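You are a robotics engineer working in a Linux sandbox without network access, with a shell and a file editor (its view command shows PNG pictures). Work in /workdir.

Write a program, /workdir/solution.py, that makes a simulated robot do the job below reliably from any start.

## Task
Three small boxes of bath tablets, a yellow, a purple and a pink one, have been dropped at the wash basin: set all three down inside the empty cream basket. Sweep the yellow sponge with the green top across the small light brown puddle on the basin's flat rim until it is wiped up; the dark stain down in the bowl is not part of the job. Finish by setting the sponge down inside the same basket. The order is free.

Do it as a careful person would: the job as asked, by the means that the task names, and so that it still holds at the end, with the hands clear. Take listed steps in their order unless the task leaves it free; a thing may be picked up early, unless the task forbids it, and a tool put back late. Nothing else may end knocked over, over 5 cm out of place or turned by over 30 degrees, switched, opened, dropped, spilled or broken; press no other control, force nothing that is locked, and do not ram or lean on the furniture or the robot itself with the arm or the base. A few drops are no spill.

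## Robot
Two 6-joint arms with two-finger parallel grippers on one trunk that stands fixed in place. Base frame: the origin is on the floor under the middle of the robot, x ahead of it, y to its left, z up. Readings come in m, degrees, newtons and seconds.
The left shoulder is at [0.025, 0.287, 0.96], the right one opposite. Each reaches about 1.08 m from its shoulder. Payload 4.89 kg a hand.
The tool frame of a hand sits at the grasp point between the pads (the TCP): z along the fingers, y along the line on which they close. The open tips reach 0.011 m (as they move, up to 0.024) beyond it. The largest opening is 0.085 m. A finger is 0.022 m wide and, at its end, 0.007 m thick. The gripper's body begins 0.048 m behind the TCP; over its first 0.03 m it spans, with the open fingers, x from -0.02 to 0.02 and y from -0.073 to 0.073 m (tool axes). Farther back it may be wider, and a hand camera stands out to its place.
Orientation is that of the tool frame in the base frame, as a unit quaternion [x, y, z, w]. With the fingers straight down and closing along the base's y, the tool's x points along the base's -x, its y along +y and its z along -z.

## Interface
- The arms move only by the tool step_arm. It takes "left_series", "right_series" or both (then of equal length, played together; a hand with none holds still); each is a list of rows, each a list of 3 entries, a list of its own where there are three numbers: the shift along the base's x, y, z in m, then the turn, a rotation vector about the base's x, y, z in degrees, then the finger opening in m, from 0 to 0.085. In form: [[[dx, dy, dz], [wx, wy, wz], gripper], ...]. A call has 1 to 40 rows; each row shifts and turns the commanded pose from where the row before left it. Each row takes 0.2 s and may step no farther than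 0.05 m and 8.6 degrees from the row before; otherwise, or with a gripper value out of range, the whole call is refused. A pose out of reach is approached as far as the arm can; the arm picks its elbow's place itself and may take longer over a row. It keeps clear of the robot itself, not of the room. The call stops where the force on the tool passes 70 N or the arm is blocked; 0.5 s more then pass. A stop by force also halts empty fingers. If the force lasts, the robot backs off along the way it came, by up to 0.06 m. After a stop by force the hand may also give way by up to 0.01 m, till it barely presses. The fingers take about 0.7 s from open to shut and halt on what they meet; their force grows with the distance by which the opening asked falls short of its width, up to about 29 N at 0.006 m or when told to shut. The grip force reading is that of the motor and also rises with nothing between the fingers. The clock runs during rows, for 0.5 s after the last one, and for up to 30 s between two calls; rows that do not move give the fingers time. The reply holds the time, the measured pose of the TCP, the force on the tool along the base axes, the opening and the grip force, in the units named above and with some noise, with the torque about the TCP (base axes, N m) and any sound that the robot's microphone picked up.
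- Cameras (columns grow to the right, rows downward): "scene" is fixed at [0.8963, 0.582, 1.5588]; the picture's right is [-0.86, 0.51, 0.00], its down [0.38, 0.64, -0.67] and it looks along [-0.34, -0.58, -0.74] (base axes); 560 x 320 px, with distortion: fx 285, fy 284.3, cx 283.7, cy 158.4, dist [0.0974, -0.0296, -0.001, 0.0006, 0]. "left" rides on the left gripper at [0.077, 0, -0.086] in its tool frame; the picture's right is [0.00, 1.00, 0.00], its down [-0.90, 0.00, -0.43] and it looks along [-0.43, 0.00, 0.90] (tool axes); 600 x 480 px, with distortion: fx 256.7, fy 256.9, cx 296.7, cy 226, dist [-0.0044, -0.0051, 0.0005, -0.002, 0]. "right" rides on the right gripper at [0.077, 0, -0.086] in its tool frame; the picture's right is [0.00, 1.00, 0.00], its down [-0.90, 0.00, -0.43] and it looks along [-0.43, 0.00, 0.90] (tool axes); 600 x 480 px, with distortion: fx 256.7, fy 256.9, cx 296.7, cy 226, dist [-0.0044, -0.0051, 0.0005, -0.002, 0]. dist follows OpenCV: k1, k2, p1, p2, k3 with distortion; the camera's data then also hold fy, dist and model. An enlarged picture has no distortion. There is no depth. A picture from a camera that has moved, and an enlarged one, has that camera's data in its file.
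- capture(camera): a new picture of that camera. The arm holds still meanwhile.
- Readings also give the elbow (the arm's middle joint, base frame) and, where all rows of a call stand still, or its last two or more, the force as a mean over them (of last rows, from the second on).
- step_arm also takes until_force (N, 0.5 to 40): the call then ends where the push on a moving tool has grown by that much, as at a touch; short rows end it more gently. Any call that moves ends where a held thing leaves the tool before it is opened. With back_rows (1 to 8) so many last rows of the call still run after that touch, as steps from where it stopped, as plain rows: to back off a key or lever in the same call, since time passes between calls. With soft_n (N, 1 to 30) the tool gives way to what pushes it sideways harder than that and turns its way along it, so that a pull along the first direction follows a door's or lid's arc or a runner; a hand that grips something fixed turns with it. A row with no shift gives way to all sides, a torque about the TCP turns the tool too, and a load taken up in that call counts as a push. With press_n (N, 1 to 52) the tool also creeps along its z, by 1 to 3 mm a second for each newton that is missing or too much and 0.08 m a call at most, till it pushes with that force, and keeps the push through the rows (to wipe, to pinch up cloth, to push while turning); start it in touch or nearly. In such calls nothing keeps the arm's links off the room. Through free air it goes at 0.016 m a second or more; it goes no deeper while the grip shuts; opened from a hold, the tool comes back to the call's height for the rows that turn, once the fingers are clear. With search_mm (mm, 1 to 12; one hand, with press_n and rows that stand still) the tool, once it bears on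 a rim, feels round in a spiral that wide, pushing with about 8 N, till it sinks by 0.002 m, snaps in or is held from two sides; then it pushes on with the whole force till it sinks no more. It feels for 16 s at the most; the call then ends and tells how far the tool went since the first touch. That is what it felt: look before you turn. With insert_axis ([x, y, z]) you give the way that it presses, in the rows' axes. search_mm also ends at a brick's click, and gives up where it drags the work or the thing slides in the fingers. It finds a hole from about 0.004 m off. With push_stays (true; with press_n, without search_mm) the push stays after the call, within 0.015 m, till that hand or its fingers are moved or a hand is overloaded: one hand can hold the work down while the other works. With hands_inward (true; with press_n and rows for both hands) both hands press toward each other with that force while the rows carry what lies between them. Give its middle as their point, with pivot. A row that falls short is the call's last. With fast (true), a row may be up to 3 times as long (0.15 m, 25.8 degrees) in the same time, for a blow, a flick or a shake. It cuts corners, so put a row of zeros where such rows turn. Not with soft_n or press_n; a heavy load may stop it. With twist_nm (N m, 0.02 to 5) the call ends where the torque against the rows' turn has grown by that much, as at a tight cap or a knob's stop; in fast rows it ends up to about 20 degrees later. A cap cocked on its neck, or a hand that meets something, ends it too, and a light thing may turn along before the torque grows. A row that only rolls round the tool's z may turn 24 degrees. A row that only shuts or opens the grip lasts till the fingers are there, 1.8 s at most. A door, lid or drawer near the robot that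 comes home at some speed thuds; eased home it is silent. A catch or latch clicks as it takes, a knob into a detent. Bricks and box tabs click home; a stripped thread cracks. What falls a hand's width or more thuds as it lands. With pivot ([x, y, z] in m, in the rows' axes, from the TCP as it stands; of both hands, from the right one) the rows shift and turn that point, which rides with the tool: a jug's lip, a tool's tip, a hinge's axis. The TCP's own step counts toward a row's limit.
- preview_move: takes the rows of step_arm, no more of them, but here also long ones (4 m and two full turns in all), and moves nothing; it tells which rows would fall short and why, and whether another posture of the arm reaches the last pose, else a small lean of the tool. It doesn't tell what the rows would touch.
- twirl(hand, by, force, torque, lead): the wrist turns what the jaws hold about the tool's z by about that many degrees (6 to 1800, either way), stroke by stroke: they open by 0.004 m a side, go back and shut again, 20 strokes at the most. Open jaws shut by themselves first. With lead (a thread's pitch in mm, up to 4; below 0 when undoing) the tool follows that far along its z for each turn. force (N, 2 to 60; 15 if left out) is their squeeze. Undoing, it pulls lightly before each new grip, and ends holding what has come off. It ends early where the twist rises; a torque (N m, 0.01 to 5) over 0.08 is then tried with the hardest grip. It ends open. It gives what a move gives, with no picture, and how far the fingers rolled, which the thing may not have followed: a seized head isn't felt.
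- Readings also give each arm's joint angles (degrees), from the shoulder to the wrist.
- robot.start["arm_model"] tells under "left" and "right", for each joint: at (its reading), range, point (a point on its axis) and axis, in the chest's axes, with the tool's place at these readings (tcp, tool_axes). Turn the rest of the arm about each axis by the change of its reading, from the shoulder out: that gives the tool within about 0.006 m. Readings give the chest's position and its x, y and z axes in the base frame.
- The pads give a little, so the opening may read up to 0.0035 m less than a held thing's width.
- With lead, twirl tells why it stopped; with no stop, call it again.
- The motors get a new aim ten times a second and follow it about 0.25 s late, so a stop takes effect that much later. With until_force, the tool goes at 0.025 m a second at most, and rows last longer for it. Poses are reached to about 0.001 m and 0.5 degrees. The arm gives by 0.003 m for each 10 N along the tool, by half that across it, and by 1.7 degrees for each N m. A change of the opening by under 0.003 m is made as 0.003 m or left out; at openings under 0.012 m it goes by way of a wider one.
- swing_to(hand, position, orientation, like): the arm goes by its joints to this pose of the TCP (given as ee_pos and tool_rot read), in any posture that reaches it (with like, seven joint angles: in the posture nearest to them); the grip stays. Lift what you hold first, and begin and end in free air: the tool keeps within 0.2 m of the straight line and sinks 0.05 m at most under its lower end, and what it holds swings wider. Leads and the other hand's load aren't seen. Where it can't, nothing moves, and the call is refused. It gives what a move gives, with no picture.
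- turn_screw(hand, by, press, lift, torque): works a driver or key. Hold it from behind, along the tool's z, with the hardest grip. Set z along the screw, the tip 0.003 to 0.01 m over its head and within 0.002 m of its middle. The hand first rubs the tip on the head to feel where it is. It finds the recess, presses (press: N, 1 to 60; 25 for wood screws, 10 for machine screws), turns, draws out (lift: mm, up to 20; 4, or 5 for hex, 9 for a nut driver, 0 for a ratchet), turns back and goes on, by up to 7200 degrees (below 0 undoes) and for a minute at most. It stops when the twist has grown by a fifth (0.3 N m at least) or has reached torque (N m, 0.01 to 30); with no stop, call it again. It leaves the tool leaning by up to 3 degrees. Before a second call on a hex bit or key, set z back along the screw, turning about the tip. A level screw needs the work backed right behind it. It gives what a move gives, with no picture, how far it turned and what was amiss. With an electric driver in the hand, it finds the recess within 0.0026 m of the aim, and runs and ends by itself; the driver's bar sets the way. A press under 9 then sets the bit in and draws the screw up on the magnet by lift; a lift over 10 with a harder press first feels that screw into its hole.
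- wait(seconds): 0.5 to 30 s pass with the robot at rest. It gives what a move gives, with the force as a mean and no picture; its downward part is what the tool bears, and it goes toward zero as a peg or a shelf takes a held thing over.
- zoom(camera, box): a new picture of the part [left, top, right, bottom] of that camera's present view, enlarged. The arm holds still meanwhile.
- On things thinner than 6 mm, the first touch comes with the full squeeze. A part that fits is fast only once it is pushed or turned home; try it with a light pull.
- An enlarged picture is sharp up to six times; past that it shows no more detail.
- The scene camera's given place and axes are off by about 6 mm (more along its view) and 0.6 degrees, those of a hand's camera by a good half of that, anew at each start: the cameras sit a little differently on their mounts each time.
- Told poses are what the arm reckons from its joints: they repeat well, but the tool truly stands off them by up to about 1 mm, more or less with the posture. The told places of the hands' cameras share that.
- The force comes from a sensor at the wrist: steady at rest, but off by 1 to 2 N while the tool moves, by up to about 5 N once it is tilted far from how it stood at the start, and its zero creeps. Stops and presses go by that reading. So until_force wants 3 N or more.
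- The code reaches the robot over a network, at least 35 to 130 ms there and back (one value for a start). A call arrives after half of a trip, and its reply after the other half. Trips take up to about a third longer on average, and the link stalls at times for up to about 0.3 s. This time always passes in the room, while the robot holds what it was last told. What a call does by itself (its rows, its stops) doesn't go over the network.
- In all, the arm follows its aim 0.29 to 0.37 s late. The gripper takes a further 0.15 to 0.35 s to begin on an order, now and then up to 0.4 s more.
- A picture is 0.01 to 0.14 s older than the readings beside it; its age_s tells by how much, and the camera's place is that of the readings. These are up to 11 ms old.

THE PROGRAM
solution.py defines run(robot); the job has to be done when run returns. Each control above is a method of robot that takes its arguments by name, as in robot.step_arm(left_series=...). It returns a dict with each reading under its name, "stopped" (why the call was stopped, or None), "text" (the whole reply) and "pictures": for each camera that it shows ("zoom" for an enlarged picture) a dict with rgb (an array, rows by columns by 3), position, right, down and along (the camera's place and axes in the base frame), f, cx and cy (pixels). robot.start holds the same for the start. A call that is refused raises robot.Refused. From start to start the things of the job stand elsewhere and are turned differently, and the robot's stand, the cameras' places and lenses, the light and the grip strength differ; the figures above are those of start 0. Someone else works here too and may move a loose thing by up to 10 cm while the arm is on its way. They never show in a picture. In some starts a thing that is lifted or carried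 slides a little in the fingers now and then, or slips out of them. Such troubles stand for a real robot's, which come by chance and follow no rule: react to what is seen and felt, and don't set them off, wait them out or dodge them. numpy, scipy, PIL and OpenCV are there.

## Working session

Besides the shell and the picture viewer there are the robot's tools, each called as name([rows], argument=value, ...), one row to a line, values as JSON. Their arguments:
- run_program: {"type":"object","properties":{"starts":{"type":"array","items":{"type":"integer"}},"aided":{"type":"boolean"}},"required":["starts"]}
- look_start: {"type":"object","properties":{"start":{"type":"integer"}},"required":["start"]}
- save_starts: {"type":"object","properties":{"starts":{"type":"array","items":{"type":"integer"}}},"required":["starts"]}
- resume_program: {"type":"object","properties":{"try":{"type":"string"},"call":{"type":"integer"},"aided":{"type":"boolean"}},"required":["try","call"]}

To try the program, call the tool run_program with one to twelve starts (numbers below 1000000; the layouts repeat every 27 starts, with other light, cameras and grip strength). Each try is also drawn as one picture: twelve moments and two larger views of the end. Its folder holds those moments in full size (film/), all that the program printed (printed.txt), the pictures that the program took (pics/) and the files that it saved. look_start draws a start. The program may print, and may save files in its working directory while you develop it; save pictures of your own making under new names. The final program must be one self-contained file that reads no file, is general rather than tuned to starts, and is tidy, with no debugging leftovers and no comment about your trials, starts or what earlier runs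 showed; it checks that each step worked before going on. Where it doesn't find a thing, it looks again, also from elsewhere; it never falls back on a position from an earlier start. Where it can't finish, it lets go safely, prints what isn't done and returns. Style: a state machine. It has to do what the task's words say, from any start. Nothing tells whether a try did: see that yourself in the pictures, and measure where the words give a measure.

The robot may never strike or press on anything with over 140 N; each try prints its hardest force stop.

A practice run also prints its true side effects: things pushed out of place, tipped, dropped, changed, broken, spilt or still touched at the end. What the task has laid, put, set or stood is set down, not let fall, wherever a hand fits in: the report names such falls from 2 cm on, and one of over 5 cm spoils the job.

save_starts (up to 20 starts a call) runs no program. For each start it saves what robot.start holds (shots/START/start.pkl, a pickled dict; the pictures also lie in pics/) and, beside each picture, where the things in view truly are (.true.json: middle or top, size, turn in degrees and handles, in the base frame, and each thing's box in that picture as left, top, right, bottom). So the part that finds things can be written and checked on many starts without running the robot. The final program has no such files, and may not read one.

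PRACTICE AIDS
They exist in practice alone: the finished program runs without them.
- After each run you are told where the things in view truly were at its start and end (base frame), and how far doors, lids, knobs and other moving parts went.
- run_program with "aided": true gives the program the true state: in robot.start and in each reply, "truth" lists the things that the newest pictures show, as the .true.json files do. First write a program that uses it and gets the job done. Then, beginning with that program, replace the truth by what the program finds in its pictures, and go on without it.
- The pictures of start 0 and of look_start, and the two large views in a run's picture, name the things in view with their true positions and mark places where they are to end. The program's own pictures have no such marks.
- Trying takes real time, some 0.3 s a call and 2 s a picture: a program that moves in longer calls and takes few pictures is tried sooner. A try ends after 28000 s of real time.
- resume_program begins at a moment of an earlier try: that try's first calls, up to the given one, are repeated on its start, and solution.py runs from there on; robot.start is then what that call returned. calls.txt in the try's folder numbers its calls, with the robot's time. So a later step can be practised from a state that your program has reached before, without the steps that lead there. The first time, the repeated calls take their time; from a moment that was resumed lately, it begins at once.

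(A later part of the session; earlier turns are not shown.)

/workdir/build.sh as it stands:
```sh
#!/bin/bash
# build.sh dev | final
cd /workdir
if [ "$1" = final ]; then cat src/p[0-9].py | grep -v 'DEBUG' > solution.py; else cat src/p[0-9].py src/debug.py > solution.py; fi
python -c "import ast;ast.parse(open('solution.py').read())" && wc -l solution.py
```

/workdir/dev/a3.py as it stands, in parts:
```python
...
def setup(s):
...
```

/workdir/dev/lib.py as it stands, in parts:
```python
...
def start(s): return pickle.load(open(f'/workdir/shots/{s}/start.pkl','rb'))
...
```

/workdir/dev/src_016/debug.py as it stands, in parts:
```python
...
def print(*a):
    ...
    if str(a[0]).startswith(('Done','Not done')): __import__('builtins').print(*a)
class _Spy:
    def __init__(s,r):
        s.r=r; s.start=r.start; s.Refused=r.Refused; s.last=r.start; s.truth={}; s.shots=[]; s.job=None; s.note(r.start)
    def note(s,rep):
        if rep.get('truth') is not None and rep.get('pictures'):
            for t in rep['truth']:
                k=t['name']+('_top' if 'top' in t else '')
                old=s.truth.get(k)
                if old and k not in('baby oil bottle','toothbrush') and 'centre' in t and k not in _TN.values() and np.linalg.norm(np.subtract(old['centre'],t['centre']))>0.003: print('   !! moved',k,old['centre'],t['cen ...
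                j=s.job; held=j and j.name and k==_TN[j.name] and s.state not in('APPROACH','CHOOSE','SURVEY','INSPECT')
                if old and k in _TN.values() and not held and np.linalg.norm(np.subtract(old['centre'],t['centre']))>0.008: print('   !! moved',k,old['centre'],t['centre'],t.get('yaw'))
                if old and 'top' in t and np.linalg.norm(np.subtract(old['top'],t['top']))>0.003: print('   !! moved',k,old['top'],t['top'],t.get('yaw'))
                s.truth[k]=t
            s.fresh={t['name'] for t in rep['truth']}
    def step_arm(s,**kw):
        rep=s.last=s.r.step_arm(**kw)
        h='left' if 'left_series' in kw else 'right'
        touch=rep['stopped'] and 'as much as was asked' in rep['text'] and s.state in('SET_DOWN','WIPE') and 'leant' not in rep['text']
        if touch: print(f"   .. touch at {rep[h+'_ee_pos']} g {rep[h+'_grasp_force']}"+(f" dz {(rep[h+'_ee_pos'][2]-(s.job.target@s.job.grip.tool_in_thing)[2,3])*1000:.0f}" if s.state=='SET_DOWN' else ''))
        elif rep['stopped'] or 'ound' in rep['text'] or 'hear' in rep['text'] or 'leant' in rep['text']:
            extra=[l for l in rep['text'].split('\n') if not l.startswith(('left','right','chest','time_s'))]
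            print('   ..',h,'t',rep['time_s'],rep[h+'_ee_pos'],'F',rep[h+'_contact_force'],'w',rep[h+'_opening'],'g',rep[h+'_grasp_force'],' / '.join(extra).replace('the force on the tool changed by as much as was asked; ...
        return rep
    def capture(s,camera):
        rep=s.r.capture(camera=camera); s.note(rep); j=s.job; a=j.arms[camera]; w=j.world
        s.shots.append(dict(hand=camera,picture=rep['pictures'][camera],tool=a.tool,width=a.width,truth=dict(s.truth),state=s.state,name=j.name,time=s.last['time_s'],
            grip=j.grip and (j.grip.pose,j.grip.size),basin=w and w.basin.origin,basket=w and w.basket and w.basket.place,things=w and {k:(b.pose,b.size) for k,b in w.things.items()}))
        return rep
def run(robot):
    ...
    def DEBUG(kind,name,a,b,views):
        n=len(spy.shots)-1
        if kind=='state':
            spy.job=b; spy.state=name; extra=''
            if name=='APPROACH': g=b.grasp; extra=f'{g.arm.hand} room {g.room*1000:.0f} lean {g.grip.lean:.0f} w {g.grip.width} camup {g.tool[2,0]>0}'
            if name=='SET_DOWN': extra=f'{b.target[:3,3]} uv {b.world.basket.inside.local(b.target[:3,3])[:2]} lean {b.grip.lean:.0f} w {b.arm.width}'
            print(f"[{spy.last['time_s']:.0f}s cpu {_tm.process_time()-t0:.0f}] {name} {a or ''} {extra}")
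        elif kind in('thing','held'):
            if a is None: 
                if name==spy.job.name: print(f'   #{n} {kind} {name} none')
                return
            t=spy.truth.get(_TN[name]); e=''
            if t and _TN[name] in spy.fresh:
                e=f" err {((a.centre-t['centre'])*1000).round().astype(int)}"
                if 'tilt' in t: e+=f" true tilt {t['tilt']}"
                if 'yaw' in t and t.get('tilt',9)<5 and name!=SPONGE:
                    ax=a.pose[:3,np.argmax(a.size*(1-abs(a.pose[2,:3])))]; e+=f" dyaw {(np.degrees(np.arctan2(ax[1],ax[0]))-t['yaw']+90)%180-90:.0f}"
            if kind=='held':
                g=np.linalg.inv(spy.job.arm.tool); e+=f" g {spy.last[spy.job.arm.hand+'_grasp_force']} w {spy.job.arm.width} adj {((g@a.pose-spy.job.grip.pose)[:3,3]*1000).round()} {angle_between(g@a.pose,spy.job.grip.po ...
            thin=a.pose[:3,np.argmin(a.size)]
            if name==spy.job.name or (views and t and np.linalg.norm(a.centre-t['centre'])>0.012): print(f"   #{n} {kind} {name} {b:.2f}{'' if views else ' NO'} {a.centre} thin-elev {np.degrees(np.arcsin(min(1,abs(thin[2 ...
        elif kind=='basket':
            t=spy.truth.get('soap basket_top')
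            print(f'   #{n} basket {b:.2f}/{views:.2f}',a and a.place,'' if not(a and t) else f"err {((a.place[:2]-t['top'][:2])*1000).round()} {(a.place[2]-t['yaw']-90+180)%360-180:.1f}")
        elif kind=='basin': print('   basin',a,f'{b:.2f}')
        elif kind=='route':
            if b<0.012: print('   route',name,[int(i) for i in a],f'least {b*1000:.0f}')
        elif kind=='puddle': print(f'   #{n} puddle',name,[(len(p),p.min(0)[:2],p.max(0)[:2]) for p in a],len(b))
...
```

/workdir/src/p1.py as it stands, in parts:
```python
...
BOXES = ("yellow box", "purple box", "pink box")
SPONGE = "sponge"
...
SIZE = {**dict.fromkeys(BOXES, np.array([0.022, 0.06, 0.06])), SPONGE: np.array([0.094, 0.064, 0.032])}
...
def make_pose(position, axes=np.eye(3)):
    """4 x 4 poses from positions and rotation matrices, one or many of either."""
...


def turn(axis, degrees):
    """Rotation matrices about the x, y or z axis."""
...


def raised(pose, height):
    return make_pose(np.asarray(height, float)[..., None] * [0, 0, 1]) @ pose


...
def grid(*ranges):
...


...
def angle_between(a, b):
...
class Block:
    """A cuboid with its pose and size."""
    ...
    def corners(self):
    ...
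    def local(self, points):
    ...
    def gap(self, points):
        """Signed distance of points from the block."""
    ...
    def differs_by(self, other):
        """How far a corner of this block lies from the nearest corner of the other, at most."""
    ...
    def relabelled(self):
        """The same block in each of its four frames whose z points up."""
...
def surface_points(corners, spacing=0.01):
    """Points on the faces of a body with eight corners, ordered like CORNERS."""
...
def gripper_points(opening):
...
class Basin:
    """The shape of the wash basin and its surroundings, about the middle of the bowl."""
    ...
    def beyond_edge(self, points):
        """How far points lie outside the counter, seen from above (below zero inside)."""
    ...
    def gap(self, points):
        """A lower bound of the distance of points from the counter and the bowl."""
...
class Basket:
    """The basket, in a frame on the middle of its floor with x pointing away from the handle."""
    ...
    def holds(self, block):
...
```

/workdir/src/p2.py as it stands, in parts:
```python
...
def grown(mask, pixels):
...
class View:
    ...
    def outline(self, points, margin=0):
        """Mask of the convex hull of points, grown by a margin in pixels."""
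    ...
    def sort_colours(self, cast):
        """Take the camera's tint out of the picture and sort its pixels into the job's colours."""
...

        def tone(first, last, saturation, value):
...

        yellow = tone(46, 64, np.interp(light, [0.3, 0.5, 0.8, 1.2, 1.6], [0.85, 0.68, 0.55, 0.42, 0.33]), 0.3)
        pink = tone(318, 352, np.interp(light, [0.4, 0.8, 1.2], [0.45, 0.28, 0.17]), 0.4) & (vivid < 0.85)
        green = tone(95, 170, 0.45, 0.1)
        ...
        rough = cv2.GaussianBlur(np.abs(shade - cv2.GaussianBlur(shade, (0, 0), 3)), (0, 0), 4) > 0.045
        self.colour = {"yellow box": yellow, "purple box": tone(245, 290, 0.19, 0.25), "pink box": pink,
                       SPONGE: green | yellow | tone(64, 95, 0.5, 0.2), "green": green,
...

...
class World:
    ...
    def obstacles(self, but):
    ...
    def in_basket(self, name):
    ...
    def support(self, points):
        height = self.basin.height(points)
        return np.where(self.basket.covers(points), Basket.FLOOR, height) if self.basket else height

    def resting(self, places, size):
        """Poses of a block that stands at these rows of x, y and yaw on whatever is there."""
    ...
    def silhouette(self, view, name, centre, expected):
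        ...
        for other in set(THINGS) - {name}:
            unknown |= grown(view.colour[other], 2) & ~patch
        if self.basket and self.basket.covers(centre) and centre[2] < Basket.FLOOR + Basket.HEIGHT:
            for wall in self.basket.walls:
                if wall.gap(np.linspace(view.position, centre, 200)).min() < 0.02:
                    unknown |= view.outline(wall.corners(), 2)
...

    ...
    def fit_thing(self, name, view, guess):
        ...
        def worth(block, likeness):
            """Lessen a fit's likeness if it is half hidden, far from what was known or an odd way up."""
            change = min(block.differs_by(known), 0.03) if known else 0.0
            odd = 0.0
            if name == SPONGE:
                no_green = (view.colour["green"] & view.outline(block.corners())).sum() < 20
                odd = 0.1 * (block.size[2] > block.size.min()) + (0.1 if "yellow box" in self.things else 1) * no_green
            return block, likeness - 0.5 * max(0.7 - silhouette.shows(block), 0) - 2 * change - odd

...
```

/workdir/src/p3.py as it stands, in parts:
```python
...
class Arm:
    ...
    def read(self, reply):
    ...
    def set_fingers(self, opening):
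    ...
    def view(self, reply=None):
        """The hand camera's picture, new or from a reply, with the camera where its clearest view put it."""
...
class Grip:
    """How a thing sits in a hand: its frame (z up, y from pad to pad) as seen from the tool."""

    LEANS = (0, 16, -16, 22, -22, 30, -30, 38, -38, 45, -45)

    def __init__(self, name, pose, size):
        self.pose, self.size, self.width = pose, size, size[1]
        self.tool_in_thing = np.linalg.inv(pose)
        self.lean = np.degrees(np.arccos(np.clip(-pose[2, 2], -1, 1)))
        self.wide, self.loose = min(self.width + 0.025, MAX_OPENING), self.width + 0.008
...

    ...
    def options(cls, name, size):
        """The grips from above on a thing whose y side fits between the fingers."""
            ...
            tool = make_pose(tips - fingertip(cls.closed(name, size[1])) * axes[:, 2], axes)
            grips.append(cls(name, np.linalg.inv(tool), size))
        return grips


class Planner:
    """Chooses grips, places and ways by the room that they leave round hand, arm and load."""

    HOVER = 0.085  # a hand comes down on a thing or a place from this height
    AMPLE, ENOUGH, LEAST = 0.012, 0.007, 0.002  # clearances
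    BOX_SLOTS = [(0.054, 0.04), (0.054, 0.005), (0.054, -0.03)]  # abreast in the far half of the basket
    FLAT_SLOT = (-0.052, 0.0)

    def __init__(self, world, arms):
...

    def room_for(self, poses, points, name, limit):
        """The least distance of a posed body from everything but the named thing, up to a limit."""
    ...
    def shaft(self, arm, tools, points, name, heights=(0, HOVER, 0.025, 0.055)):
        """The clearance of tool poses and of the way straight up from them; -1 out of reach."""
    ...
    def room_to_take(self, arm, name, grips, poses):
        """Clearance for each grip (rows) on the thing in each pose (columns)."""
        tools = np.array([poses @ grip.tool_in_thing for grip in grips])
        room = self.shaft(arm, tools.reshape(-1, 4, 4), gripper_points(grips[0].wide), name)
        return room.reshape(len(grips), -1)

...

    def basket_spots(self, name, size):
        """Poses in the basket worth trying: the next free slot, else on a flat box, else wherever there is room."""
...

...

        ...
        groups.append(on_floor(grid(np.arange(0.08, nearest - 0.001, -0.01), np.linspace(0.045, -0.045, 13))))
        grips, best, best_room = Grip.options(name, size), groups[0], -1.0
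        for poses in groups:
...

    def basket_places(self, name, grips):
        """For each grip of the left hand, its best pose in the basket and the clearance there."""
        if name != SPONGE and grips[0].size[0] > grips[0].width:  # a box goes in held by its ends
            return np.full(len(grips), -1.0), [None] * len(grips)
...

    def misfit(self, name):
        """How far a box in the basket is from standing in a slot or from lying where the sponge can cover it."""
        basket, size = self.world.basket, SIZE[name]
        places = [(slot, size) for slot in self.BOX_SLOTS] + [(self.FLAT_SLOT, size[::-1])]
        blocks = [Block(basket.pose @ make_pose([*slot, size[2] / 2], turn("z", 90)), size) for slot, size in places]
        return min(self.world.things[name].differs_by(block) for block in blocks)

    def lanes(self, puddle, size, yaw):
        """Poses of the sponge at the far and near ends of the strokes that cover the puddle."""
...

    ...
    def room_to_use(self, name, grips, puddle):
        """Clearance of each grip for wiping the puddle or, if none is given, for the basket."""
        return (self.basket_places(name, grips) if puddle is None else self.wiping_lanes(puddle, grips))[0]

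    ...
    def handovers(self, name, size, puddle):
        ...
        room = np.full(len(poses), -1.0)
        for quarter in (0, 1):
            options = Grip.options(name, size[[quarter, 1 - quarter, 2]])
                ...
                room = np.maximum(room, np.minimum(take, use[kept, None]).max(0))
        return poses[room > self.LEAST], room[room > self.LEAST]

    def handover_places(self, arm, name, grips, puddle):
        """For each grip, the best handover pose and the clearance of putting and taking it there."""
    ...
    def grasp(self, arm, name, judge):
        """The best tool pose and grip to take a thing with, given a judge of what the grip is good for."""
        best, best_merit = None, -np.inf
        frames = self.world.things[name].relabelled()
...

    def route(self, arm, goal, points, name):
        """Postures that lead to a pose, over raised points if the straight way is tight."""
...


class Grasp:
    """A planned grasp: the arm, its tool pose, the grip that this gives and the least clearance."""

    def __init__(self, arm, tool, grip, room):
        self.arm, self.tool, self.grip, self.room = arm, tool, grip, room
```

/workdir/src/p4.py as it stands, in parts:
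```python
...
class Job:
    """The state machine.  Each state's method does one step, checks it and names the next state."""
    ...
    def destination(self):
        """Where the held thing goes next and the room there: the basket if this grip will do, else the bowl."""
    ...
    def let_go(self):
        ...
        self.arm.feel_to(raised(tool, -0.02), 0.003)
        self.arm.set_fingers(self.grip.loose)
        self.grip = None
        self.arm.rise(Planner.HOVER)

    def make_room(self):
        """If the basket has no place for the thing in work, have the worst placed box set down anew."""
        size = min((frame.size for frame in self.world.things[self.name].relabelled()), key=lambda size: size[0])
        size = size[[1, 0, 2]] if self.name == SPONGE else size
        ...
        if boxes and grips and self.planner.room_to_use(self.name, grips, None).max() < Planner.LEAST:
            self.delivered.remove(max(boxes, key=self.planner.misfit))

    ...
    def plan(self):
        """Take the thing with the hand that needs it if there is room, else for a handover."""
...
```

```bash
cd /workdir && cp -r src dev/src_017 && python - <<'E'
p=open('src/p2.py').read()
p=p.replace('''        pink = tone(318, 352''','''        yellow &= vivid * light > np.interp(hue, [50, 53], [0.75, 0.2])  # dirt is dimmer and browner
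        purple = tone(245, 290, np.interp(light, [0.5, 0.8, 1.3], [0.42, 0.3, 0.19]), 0.25)
        pink = tone(318, 352''')
p=p.replace('''"purple box": tone(245, 290, 0.19, 0.25), "pink box": pink,''','''"purple box": purple, "pink box": pink,''')
p=p.replace('''        height = self.basin.height(points)
        return np.where(self.basket''','''        height = self.basin.height(points)
        height = np.where(height < Basin.FLOOR + 0.008, Basin.FLOOR, height)  # the floor's rounded edge tilts nothing
        return np.where(self.basket''')
open('src/p2.py','w').write(p)

p=open('src/p3.py').read()
p=p.replace('''    """How a thing sits in a hand: its frame (z up, y from pad to pad) as seen from the tool."""
''','''    """How a thing sits in a hand: its frame (z up, y from pad to pad) as seen from the tool.

    A thing that is to be stood up lies `tipped` by so many degrees about its y when it is taken.
    """
''')
p=p.replace('''    def __init__(self, name, pose, size):
        self.pose, self.size, self.width = pose, size, size[1]
        self.tool_in_thing = np.linalg.inv(pose)
''','''    def __init__(self, name, pose, size, tipped=0):
        self.pose, self.size, self.width, self.tipped = pose, size, size[1], tipped
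        self.tool_in_thing = np.linalg.inv(pose)
        self.tool_at_taking = turned("y", tipped) @ self.tool_in_thing
''')
p=p.replace('''            grips.append(cls(name, np.linalg.inv(tool), size))
        return grips
''','''            grips.append(cls(name, np.linalg.inv(tool), size))
        return grips

    @classmethod
    def kinds(cls, name, size):
        """Lists of like grips: the plain ones and, on a box that lies flat, those that will stand it up."""
        plain = cls.options(name, size)
        if name == SPONGE or size[2] > size.min():
            return [plain] if plain else []
        tippings = [(grip, 90 * np.sign(lean)) for grip, lean in zip(plain, cls.LEANS) if abs(lean) >= 30]
        return [plain, [cls(name, grip.pose @ turned("y", angle), size[::-1], angle) for grip, angle in tippings]]
''')
p=p.replace('''    FLAT_SLOT = (-0.052, 0.0)
''','''    SPONGE_SLOT = (-0.052, 0.0)
''')
p=p.replace('''        tools = np.array([poses @ grip.tool_in_thing for grip in grips])
        room = self.shaft(arm, tools.reshape(-1, 4, 4), gripper_points(grips[0].wide), name)''','''        tools = np.array([poses @ grip.tool_at_taking for grip in grips])
        room = self.shaft(arm, tools.reshape(-1, 4, 4), gripper_points(grips[0].wide), name)''')
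old=p[p.index("    def basket_spots(self"):p.index("        grips, best, best_room =")]
new='''    def release(self, arm, name, grip):
        """The widest opening that leaves the fingers room to rise from a thing that is set down."""
        way_up = raised(arm.tool, [0, 0.025, 0.055])
        for opening in np.linspace(grip.wide, grip.loose, 3):
            if self.room_for(way_up, gripper_points(opening), name, self.AMPLE).min() > self.ENOUGH:
                break
        return opening

    def basket_spots(self, name, size):
        """Poses in the basket worth trying: the next free slot, else wherever there is room."""
        basket = self.world.basket

        def on_floor(spots):
            return np.array([basket.pose @ make_pose([u, v, size[2] / 2], turn("z", yaw))
                             for u, v in spots for yaw in (90, -90)])

        nudges = np.array([(0, 0), (0, 0.003), (0, -0.003), (-0.005, 0), (0.005, 0)])
        groups = [on_floor(nudges + slot) for slot in ([self.SPONGE_SLOT] if name == SPONGE else self.BOX_SLOTS)]
        nearest = -0.08 if name == SPONGE else 0.04  # the boxes leave the near half to the sponge
        groups.append(on_floor(grid(np.arange(0.08, nearest - 0.001, -0.01), np.linspace(0.045, -0.045, 13))))
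        for other, block in self.world.things.items():  # the sponge may also lie on a box that has fallen flat
            top = block.corners()[:, 2].max() - Basket.FLOOR
            if name == SPONGE != other and basket.holds(block) and top < 0.03:
                groups.append(raised(on_floor(nudges + basket.inside.local(block.centre)[:2] * [1, 0.3]), top))
'''
p=p.replace(old,new)
p=p.replace('''        if name != SPONGE and grips[0].size[0] > grips[0].width:  # a box goes in held by its ends''','''        if name != SPONGE and (grips[0].size != SIZE[name]).any():  # a box goes in standing, held by its ends''')
old=p[p.index("    def misfit(self"):p.index("    def lanes(self")]
new='''    def misfit(self, name):
        """How far a box in the basket is from standing in one of the slots."""
        size = SIZE[name]
        poses = [self.world.basket.pose @ make_pose([*slot, size[2] / 2], turn("z", 90)) for slot in self.BOX_SLOTS]
        return min(self.world.things[name].differs_by(Block(pose, size)) for pose in poses)

'''
p=p.replace(old,new)
p=p.replace('''        """Clearance of each grip for wiping the puddle or, if none is given, for the basket."""
''','''        """Clearance of each grip for its use: standing a box up, wiping a given puddle, else the basket."""
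        if grips[0].tipped:
            return self.handover_places(self.arms["left"], name, grips, None)[0]
''')
old=p[p.index("        for quarter in (0, 1):"):p.index("        return poses[room > self.LEAST], room[room > self.LEAST]")]
new='''        for quarter in (0, 1) if size[0] != size[1] else (0,):
            for grips in Grip.kinds(name, size[[quarter, 1 - quarter, 2]]):
                use = self.room_to_use(name, grips, puddle)
                kept = [i for i in np.argsort(use)[::-1][:3] if use[i] > self.LEAST]
                for yaw in (90 * quarter, 90 * quarter + 180) if kept else ():
                    take = self.room_to_take(taker, name, [grips[i] for i in kept], poses @ turned("z", yaw))
                    room = np.maximum(room, np.minimum(take, use[kept, None]).max(0))
'''
p=p.replace(old,new)
old=p[p.index("        best, best_merit = None, -np.inf"):p.index("    def route(self")]
new='''        found, frames = [], self.world.things[name].relabelled()
        for pair in (frames[:2], frames[2:]):
            poses = np.array([frame.pose for frame in pair])
            for grips in Grip.kinds(name, pair[0].size):
                take = self.room_to_take(arm, name, grips, poses)
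                kept = np.flatnonzero((take > self.LEAST).any(1))
                for i, use in zip(kept, judge([grips[i] for i in kept]) if len(kept) else ()):
                    found += [Grasp(arm, pose, grips[i], room, use) for pose, room in zip(poses, take[i])]
        return max((grasp for grasp in found if grasp.room > self.LEAST), key=lambda grasp: grasp.merit, default=None)

'''
p=p.replace(old,new)
old=p[p.index("class Grasp:"):]
p=p.replace(old,'').rstrip()+'\n'
p=p.replace('''class Planner:
''','''class Grasp:
    """A planned grasp on a thing in some pose, with the clearances for taking the thing and for using it."""

    def __init__(self, arm, pose, grip, take, use):
        self.arm, self.tool, self.grip, self.room = arm, pose @ grip.tool_at_taking, grip, min(take, use)
        self.merit = self.room + 0.2 * (take + use) - 3e-5 * grip.lean - 1e-5 * angle_between(self.tool, arm.tool)
        self.merit += 0.005 * bool(grip.tipped)


class Planner:
''')
p=p.replace('''        """The best tool pose and grip to take a thing with, given a judge of what the grip is good for."""''','''        """The best grasp of an arm on a thing, given a judge of the room that grips leave afterwards."""''')
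open('src/p3.py','w').write(p)

p=open('src/p1.py').read()
p=p.replace('''def raised(pose, height):''','''def turned(axis, degrees):
    return make_pose(np.zeros(3), turn(axis, degrees))


def raised(pose, height):''')
open('src/p1.py','w').write(p)

p=open('src/p4.py').read()
old=p[p.index("        size = min((frame.size"):p.index("            self.delivered.remove(max(boxes")]
new='''        grips = Grip.options(self.name, SIZE[self.name])
        boxes = [name for name in self.delivered & set(BOXES) if self.planner.misfit(name) > 0.006]
        if boxes and self.planner.room_to_use(self.name, grips, None).max() < Planner.LEAST:
'''
p=p.replace(old,new)
p=p.replace('''        arm.set_fingers(self.grip.loose)
        self.world.things[self.name], self.grip''','''        arm.set_fingers(self.planner.release(arm, self.name, self.grip))
        self.world.things[self.name], self.grip''')
open('src/p4.py','w').write(p)
p=open('src/debug.py').read()
p=p.replace("w {g.grip.width} camup","w {g.grip.width} tipped {g.grip.tipped} camup")
open('src/debug.py','w').write(p)
E
cat > dev/a4.py <<'E'
# chain test for flat boxes
exec(open('/workdir/dev/a3.py').read().split("if __name__")[0])
rng=np.random.default_rng(int(sys.argv[1]))
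for k in range(int(sys.argv[2])):
    s=int(rng.integers(27)); w,arms,P,off=setup(s); n='pink box'
    job=Job.__new__(Job); job.world,job.planner,job.arms,job.name,job.dry,job.swept,job.wipes,job.puddle,job.delivered=w,P,arms,n,False,False,0,None,set()
    for j,o in enumerate(('yellow box','purple box')):
        if rng.random()<0.7: w.things[o]=Block(w.basket.pose@make_pose([*P.BOX_SLOTS[j],0.03],turn('z',90)),SIZE[o])
    size=SIZE[n][::-1]
    while True:
        mode=rng.random()
        xy=w.basin.origin[:2]+(rng.uniform(-1,1,2)*[0.11,0.17] if mode<0.75 else [rng.uniform(-0.2,0.1),rng.uniform(0.2,0.45)])
        b=Block(w.resting(np.array([[*xy,rng.uniform(0,90)]]),size)[0],size)
        if b.pose[2,2]>0.99 and (w.basin.beyond_edge(b.corners())<0).all() and min(o.gap(surface_points(b.corners())).min() for o in w.obstacles(n))>0: break
    w.things[n]=b; line=f'{s} {(b.centre-w.basin.origin)} '
    for step in range(5):
        t=time.time()
        try: job.plan()
        except Trouble as e: line+=f' | {e}'; break
        g=job.grasp; job.grip=g.grip; dt=time.time()-t
        pose,room=job.destination(); w.things[n]=Block(pose,g.grip.size); job.grip=None
        line+=f' | {g.arm.hand[0]} room {g.room*1000:.0f} lean {g.grip.lean:.0f} tip {g.grip.tipped} {dt:.0f}s'
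        if w.in_basket(n): line+=' IN'; break
    print(line,flush=True)
E
./build.sh dev; (python dev/a4.py 1 14 > /tmp/o1 2>&1 & python dev/a4.py 2 14 > /tmp/o2 2>&1; wait); cat /tmp/o1 /tmp/o2
```

```text
1533 solution.py
12 [ 0.011 -0.161  0.654]  | l room 6 lean 16 tip 0 4s | l room 6 lean 45 tip 90 6s IN
13 [-0.065 -0.081  0.654]  | l room 11 lean 60 tip -90 1s | l room 11 lean 16 tip 0 0s IN
1 [ 0.006 -0.014  0.654]  | l room 10 lean 16 tip 0 1s | l room 10 lean 52 tip -90 2s | l room 10 lean 22 tip 0 0s IN
7 [-0.053  0.116  0.654]  | l room 10 lean 16 tip 0 5s | l room 10 lean 45 tip -90 1s | l room 10 lean 22 tip 0 0s IN
18 [-0.063  0.047  0.654]  | l room 7 lean 52 tip -90 1s | l room 7 lean 22 tip 0 0s IN
13 [-0.027 -0.062  0.654]  | l room 6 lean 60 tip -90 6s | l room 6 lean 22 tip 0 5s IN
20 [-0.017 -0.134  0.654]  | l room 11 lean 16 tip 0 1s | l room 11 lean 52 tip 90 1s | l room 11 lean 16 tip 0 0s IN
4 [-0.015  0.125  0.654]  | l room 9 lean 22 tip 0 3s | l room 9 lean 45 tip 90 1s | l room 10 lean 22 tip 0 0s IN
2 [-0.053  0.089  0.654]  | l room 11 lean 52 tip -90 1s | l room 11 lean 16 tip 0 0s IN
21 [-0.086 -0.101  0.654]  | l room 11 lean 16 tip 0 2s | l room 11 lean 52 tip 90 1s | l room 11 lean 16 tip 0 0s IN
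4 [0.092 0.064 0.654]  | r room 11 lean 60 tip -90 4s | l room 11 lean 16 tip 0 0s IN
8 [-0.081  0.002  0.654]  | l room 9 lean 60 tip -90 1s | l room 11 lean 16 tip 0 0s IN
25 [-0.059  0.116  0.654]  | l room 7 lean 60 tip -90 1s | l room 7 lean 22 tip 0 0s IN
7 [ 0.005 -0.065  0.654]  | l room 6 lean 60 tip -90 7s | l room 6 lean 22 tip 0 6s IN
22 [0.022 0.078 0.654]  | l room 10 lean 16 tip 0 3s | l room 10 lean 52 tip 90 2s | l room 10 lean 22 tip 0 0s IN
7 [ 0.014 -0.119  0.654]  | l room 11 lean 16 tip 0 1s | l room 11 lean 52 tip 90 1s | l room 11 lean 16 tip 0 0s IN
18 [0.002 0.133 0.654]  | l room 11 lean 45 tip -90 1s | l room 11 lean 16 tip 0 0s IN
18 [ 0.043 -0.134  0.654]  | r room 10 lean 45 tip -90 6s | l room 10 lean 22 tip 0 0s IN
25 [ 0.005 -0.096  0.654]  | l room 7 lean 60 tip -90 1s | l room 7 lean 22 tip 0 0s IN
5 [0.088 0.114 0.654]  | l room 10 lean 30 tip 0 3s | l room 10 lean 45 tip 90 2s | l room 10 lean 22 tip 0 0s IN
18 [-0.067 -0.112  0.654]  | l room 10 lean 16 tip 0 2s | l room 10 lean 52 tip -90 1s | l room 10 lean 22 tip 0 0s IN
26 [ 0.073 -0.136  0.654]  | r room 11 lean 60 tip -90 6s | l room 11 lean 16 tip 0 0s IN
14 [-0.101 -0.069  0.656]  | l room 11 lean 16 tip 0 2s | l room 11 lean 52 tip 90 2s | l room 11 lean 16 tip 0 0s IN
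13 [-0.024 -0.046  0.654]  | l room 6 lean 52 tip 90 7s | l room 6 lean 22 tip 0 5s IN
16 [-0.043  0.039  0.654]  | l room 10 lean 60 tip -90 1s | l room 11 lean 16 tip 0 0s IN
0 [0.06  0.398 0.804]  | no grasp with room round it
20 [ 0.027 -0.039  0.654]  | l room 11 lean 60 tip -90 1s | l room 11 lean 16 tip 0 0s IN
26 [ 0.047 -0.105  0.654]  | l room 9 lean 22 tip 0 2s | l room 10 lean 45 tip -90 1s IN
```

```bash
cd /workdir && python - <<'E'
p=open('src/debug.py').read()
p=p.replace('''        rep=s.last=s.r.step_arm(**kw)
        h='left' if 'left_series' in kw else 'right'
''','''        h='left' if 'left_series' in kw else 'right'; rows=kw[h+'_series']; j=s.job
        if _DROP and j and j.grip and j.arm.hand==h and len(kw)==1 and len(rows)>6 and s.state in('GRASP','CARRY','WIPE') and s.drops<3 and s.rng.random()<_DROP:
            s.drops+=1; k=int(s.rng.integers(0,len(rows)-3)); w=rows[0][2]
            s.r.step_arm(**{h+'_series':rows[:k]+[[a,b,min(0.085,j.grip.width+0.012)] for a,b,_ in rows[k:k+4]]})
            rep=s.last=s.r.step_arm(**{h+'_series':[[[0,0,0],[0,0,0],w]]*4}); rep['stopped']='test drop'
            print('   !! TEST DROP',j.name,rep[h+'_ee_pos']); return rep
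        rep=s.last=s.r.step_arm(**kw)
''')
p=p.replace("s.job=None; s.note(r.start)","s.job=None; s.note(r.start); s.drops=0; s.rng=np.random.default_rng(int(np.sum(r.start['pictures']['left']['rgb'])))")
p=p.replace("class _Spy:","_DROP=0\nclass _Spy:")
open('src/debug.py','w').write(p)
open('build.sh','w').write('''#!/bin/bash
# build.sh dev [drop] | final
cd /workdir
if [ "$1" = final ]; then cat src/p[0-9].py | grep -v 'DEBUG' > solution.py; else cat src/p[0-9].py src/debug.py | sed "s/^_DROP=0/_DROP=${2:-0}/" > solution.py; fi
python -c "import ast;ast.parse(open('solution.py').read())" && wc -l solution.py
''')
E
(python dev/b4.py 17:120 17:121 17:115 17:105 17:110 > /tmp/o1 2>&1 & python dev/b4.py 17:111 17:113 17:116 17:118 17:119 > /tmp/o2 2>&1; wait); cat /tmp/o1 /tmp/o2 | cut -c1-170; ./build.sh dev 0.25
```

```text
17:120 7 APPROACH thing sponge 0.88 True err [-17.  -5.   0.] [0.094 0.064 0.032] 
17:120 10 CARRY basket 0.97 [-2. 14.] -2.1 diff 19
17:120 11 SET_DOWN basket 0.94 [-1. 29.] -2.1 diff 34
17:120 15 CARRY basket 0.93 [-5.  5.] 1.1 diff 7
17:120 16 SET_DOWN basket 0.91 [-5.  6.] 0.7 diff 6
17:120 20 CARRY basket 0.91 [-5.  7.] 1.5 diff 9
17:120 21 SET_DOWN basket 0.88 [-5.  8.] 1.3 diff 9
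17:121 5 GRASP held yellow box 0.85 True err [-5. -1. 36.] [0.022 0.06  0.06 ] adj [ -5.859  -2.609 -48.533] 4 prior err [ 0.454  1.412 84.61 ]
17:121 11 APPROACH thing sponge 0.71 True err [11. 11.  0.] [0.094 0.064 0.032] 
17:121 13 RECOVER held pink box 0.79 True err [ 2. -2. -4.] [0.022 0.06  0.06 ] adj [ -1.445  -6.996 -87.507] 7 prior err [ 3.88   4.981 83.998]
17:121 13 RECOVER thing sponge 0.83 True err [18. 18.  0.] [0.094 0.064 0.032] 
17:121 23 GRASP thing sponge 0.57 True err [-12.  19.   0.] [0.094 0.064 0.032] 
17:121 24 CARRY basket 0.90 [-2.  7.] -0.0 diff 8
17:121 25 SET_DOWN thing purple box 0.79 True err [-8. 31. -4.] [0.06  0.06  0.022] 
17:121 25 SET_DOWN thing yellow box 0.79 True err [-2. 22. -0.] [0.06  0.022 0.06 ] 
17:121 42 CARRY held sponge 0.84 True err [-1.  8. -6.] [0.094 0.064 0.032] adj [-11.337  21.415 -14.198] 17 prior err [ 10.792 -12.974   7.805]
17:121 42 CARRY basket 0.86 [1. 5.] 1.3 diff 5
17:121 43 SET_DOWN held sponge 1.00 True err [ 10. -12.   4.] [0.094 0.064 0.032] adj [0. 0. 0.] 0 prior err [ 10.439 -11.709   4.41 ]
17:121 43 SET_DOWN basket 0.96 [13.  7.] -0.2 diff 15
17:121 43 SET_DOWN thing purple box 0.57 True err [-20.  21. -21.] [0.06  0.06  0.022] 
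17:121 44 SET_DOWN thing sponge 0.94 True err [-0. 10. -2.] [0.094 0.064 0.032] 
17:115 7 SET_DOWN basket 0.96 [-3. 28.] -2.1 diff 33
17:115 35 GRASP held sponge 0.92 True err [-1. -0. -4.] [0.094 0.064 0.032] adj [ -0.188  -0.838 -11.445] 5 prior err [-0.44   0.813  7.427]
17:115 37 SET_DOWN thing sponge 0.90 True err [ -0.   2. -10.] [0.094 0.064 0.032] 
17:115 38 INSPECT thing sponge 0.94 True err [ -0.   2. -10.] [0.094 0.064 0.032] 
17:105 6 SET_DOWN basket 0.95 [-1. 27.] 0.0 diff 27
17:105 22 CARRY basket 0.92 [-4.  4.] 1.0 diff 5
17:105 23 SET_DOWN basket 0.89 [-4.  5.] 1.4 diff 6
17:110 20 CARRY basket 0.92 [-6.  5.] 0.1 diff 9
17:110 21 SET_DOWN basket 0.89 [-5.  6.] 1.3 diff 9
17:110 21 SET_DOWN thing purple box 0.78 True err [-2. 35. -6.] [0.06  0.06  0.022] 
17:110 32 GRASP held sponge 0.93 True err [-0. -0. -5.] [0.094 0.064 0.032] adj [  0.448  -0.985 -12.754] 5 prior err [-0.456  0.521  7.413]
('thing', False) 143 err p50/90/max [ 1.9  6.  35.7] val p2/10/50 [0.702 0.876 0.965]
('thing', True) 102 err p50/90/max [ 1.6  3.  10.4] val p2/10/50 [0.827 0.914 0.957]
('held', True) 62 err p50/90/max [ 1.9  4.9 36.5] val p2/10/50 [0.866 0.933 0.966]
('basket', True) 46 err p50/90/max [ 3.2 11.8 28.9] val p2/10/50 [0.849 0.864 0.915]
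('held', False) 1 err p50/90/max [4.7 4.7 4.7] val p2/10/50 [0.791 0.791 0.791]
17:111 21 SET_DOWN basket 0.90 [-3.  6.] 0.9 diff 7
17:111 21 SET_DOWN thing purple box 0.77 True err [-1. 36. -4.] [0.06  0.06  0.022] 
17:111 32 GRASP held sponge 0.93 True err [-1.  0. -3.] [0.094 0.064 0.032] adj [ -1.496  -0.082 -11.214] 5 prior err [0.891 0.519 8.491]
17:113 30 GRASP held sponge 0.93 True err [-0.  1. -2.] [0.094 0.064 0.032] adj [  0.828  -0.71  -10.319] 6 prior err [-0.945  1.97   8.401]
17:116 5 CARRY basket 0.97 [-1.  4.] 1.3 diff 7
17:116 6 SET_DOWN basket 0.96 [-1.  6.] 1.7 diff 9
17:116 20 GRASP held sponge 0.93 True err [ 1. -2. -2.] [0.094 0.064 0.032] adj [ 0.802 -3.949 -9.109] 5 prior err [0.539 2.326 6.989]
17:118 6 CARRY basket 0.97 [-0.  5.] -1.2 diff 7
17:118 7 SET_DOWN basket 0.96 [-2. 27.] -1.2 diff 29
17:118 16 CARRY basket 0.91 [-5.  5.] 0.9 diff 8
17:118 17 SET_DOWN basket 0.89 [-6.  6.] 0.6 diff 9
17:119 27 GRASP held sponge 0.93 True err [ 1. -1. -4.] [0.094 0.064 0.032] adj [  0.915   0.363 -12.332] 6 prior err [ 0.077 -1.195  8.662]
17:119 29 SET_DOWN basket 0.89 [2. 1.] 1.5 diff 5
('thing', False) 153 err p50/90/max [ 1.6  3.6 36.7] val p2/10/50 [0.769 0.89  0.967]
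('thing', True) 82 err p50/90/max [1.4 2.3 3. ] val p2/10/50 [0.92  0.939 0.962]
('held', True) 57 err p50/90/max [1.8 3.5 5. ] val p2/10/50 [0.924 0.931 0.965]
('basket', True) 45 err p50/90/max [ 3.2  6.2 26.6] val p2/10/50 [0.855 0.888 0.926]
1539 solution.py
```

```bash
cd /workdir && python dev/show.py 17:110:21 17:121:25 17:120:11
```

```text
(no output)
```

View /workdir/dev/m1.png

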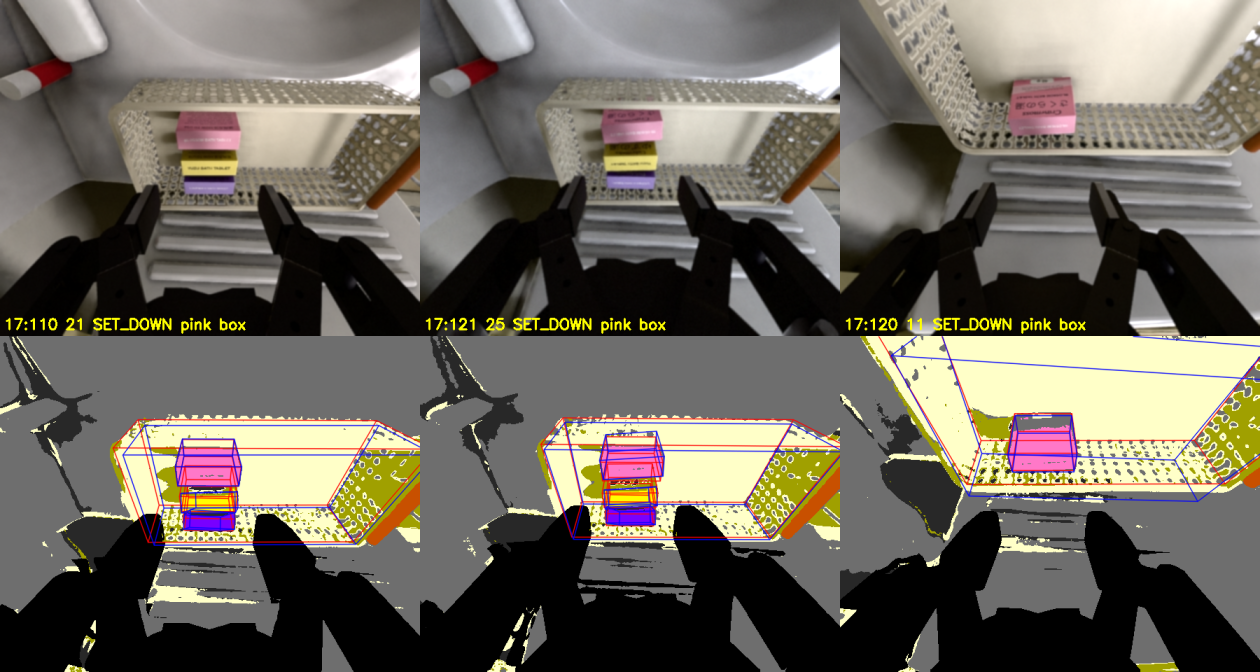

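```bash
cd /workdir && python - <<'E'
p=open('src/p2.py').read()
p=p.replace('''            unknown |= grown(view.colour[other], 2) & ~patch
''','''            unknown |= grown(view.colour[other], 2) & ~patch
            if other in self.things and self.things[other].gap(view.position) < np.linalg.norm(centre - view.position):
                unknown |= view.outline(self.things[other].corners())
''')
p=p.replace('''            odd = 0.0
            if name == SPONGE:''','''            walls = self.basket.walls if self.basket else []
            odd = 0.2 * any(block.gap(surface_points(wall.corners(), 0.02)).min() < -0.007 for wall in walls)
            if name == SPONGE:''')
p=p.replace('''                odd = 0.1 * (block.size[2]''','''                odd += 0.1 * (block.size[2]''')
p=p.replace('''"""Lessen a fit's likeness if it is half hidden, far from what was known or an odd way up."""''','''"""Lessen a fit's likeness if it is half hidden, far from what was known, or in an odd pose."""''')
open('src/p2.py','w').write(p)
E
(python dev/b4.py 17:120 17:121 17:115 17:105 17:110 > /tmp/o1 2>&1 & python dev/b4.py 17:111 17:113 17:116 17:118 17:119 > /tmp/o2 2>&1; wait); cat /tmp/o1 /tmp/o2 | grep -v basket | cut -c1-170; ./build.sh dev 0.25
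```

```text
17:120 7 APPROACH thing sponge 0.88 True err [-17.  -5.   0.] [0.094 0.064 0.032] 
17:121 5 GRASP held yellow box 0.85 True err [-5. -1. 36.] [0.022 0.06  0.06 ] adj [ -5.859  -2.609 -48.533] 4 prior err [ 0.454  1.412 84.61 ]
17:121 11 APPROACH thing sponge 0.71 True err [11. 11.  0.] [0.094 0.064 0.032] 
17:121 13 RECOVER held pink box 0.79 True err [ 2. -2. -4.] [0.022 0.06  0.06 ] adj [ -1.445  -6.996 -87.507] 7 prior err [ 3.88   4.981 83.998]
17:121 13 RECOVER thing sponge 0.83 True err [18. 18.  0.] [0.094 0.064 0.032] 
17:121 23 GRASP thing sponge 0.57 True err [-12.  19.   0.] [0.094 0.064 0.032] 
17:121 42 CARRY held sponge 0.84 True err [-1.  8. -6.] [0.094 0.064 0.032] adj [-11.337  21.415 -14.198] 17 prior err [ 10.792 -12.974   7.805]
17:121 43 SET_DOWN held sponge 1.00 True err [ 10. -12.   4.] [0.094 0.064 0.032] adj [0. 0. 0.] 0 prior err [ 10.439 -11.709   4.41 ]
17:121 44 SET_DOWN thing sponge 0.94 True err [-0. 10. -2.] [0.094 0.064 0.032] 
17:115 35 GRASP held sponge 0.92 True err [-1. -0. -4.] [0.094 0.064 0.032] adj [ -0.188  -0.838 -11.445] 5 prior err [-0.44   0.813  7.427]
17:115 37 SET_DOWN thing sponge 0.90 True err [ -0.   2. -10.] [0.094 0.064 0.032] 
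17:115 38 INSPECT thing sponge 0.94 True err [ -0.   2. -10.] [0.094 0.064 0.032] 
17:110 32 GRASP held sponge 0.93 True err [-0. -0. -5.] [0.094 0.064 0.032] adj [  0.448  -0.985 -12.754] 5 prior err [-0.456  0.521  7.413]
('thing', False) 142 err p50/90/max [ 1.9  4.8 25.4] val p2/10/50 [0.81  0.934 0.965]
('thing', True) 102 err p50/90/max [ 1.6  3.1 10.4] val p2/10/50 [0.827 0.914 0.958]
('held', True) 62 err p50/90/max [ 1.9  4.9 36.5] val p2/10/50 [0.866 0.933 0.966]
('held', False) 1 err p50/90/max [4.7 4.7 4.7] val p2/10/50 [0.791 0.791 0.791]
17:111 32 GRASP held sponge 0.93 True err [-1.  0. -3.] [0.094 0.064 0.032] adj [ -1.496  -0.082 -11.214] 5 prior err [0.891 0.519 8.491]
17:113 30 GRASP held sponge 0.93 True err [-0.  1. -2.] [0.094 0.064 0.032] adj [  0.828  -0.71  -10.319] 6 prior err [-0.945  1.97   8.401]
17:116 20 GRASP held sponge 0.93 True err [ 1. -2. -2.] [0.094 0.064 0.032] adj [ 0.802 -3.949 -9.109] 5 prior err [0.539 2.326 6.989]
17:119 27 GRASP held sponge 0.93 True err [ 1. -1. -4.] [0.094 0.064 0.032] adj [  0.915   0.363 -12.332] 6 prior err [ 0.077 -1.195  8.662]
('thing', False) 153 err p50/90/max [1.6 3.4 5.3] val p2/10/50 [0.793 0.896 0.969]
('thing', True) 82 err p50/90/max [1.4 2.4 6.8] val p2/10/50 [0.924 0.939 0.962]
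('held', True) 57 err p50/90/max [1.8 3.5 5. ] val p2/10/50 [0.924 0.931 0.965]
1542 solution.py
```

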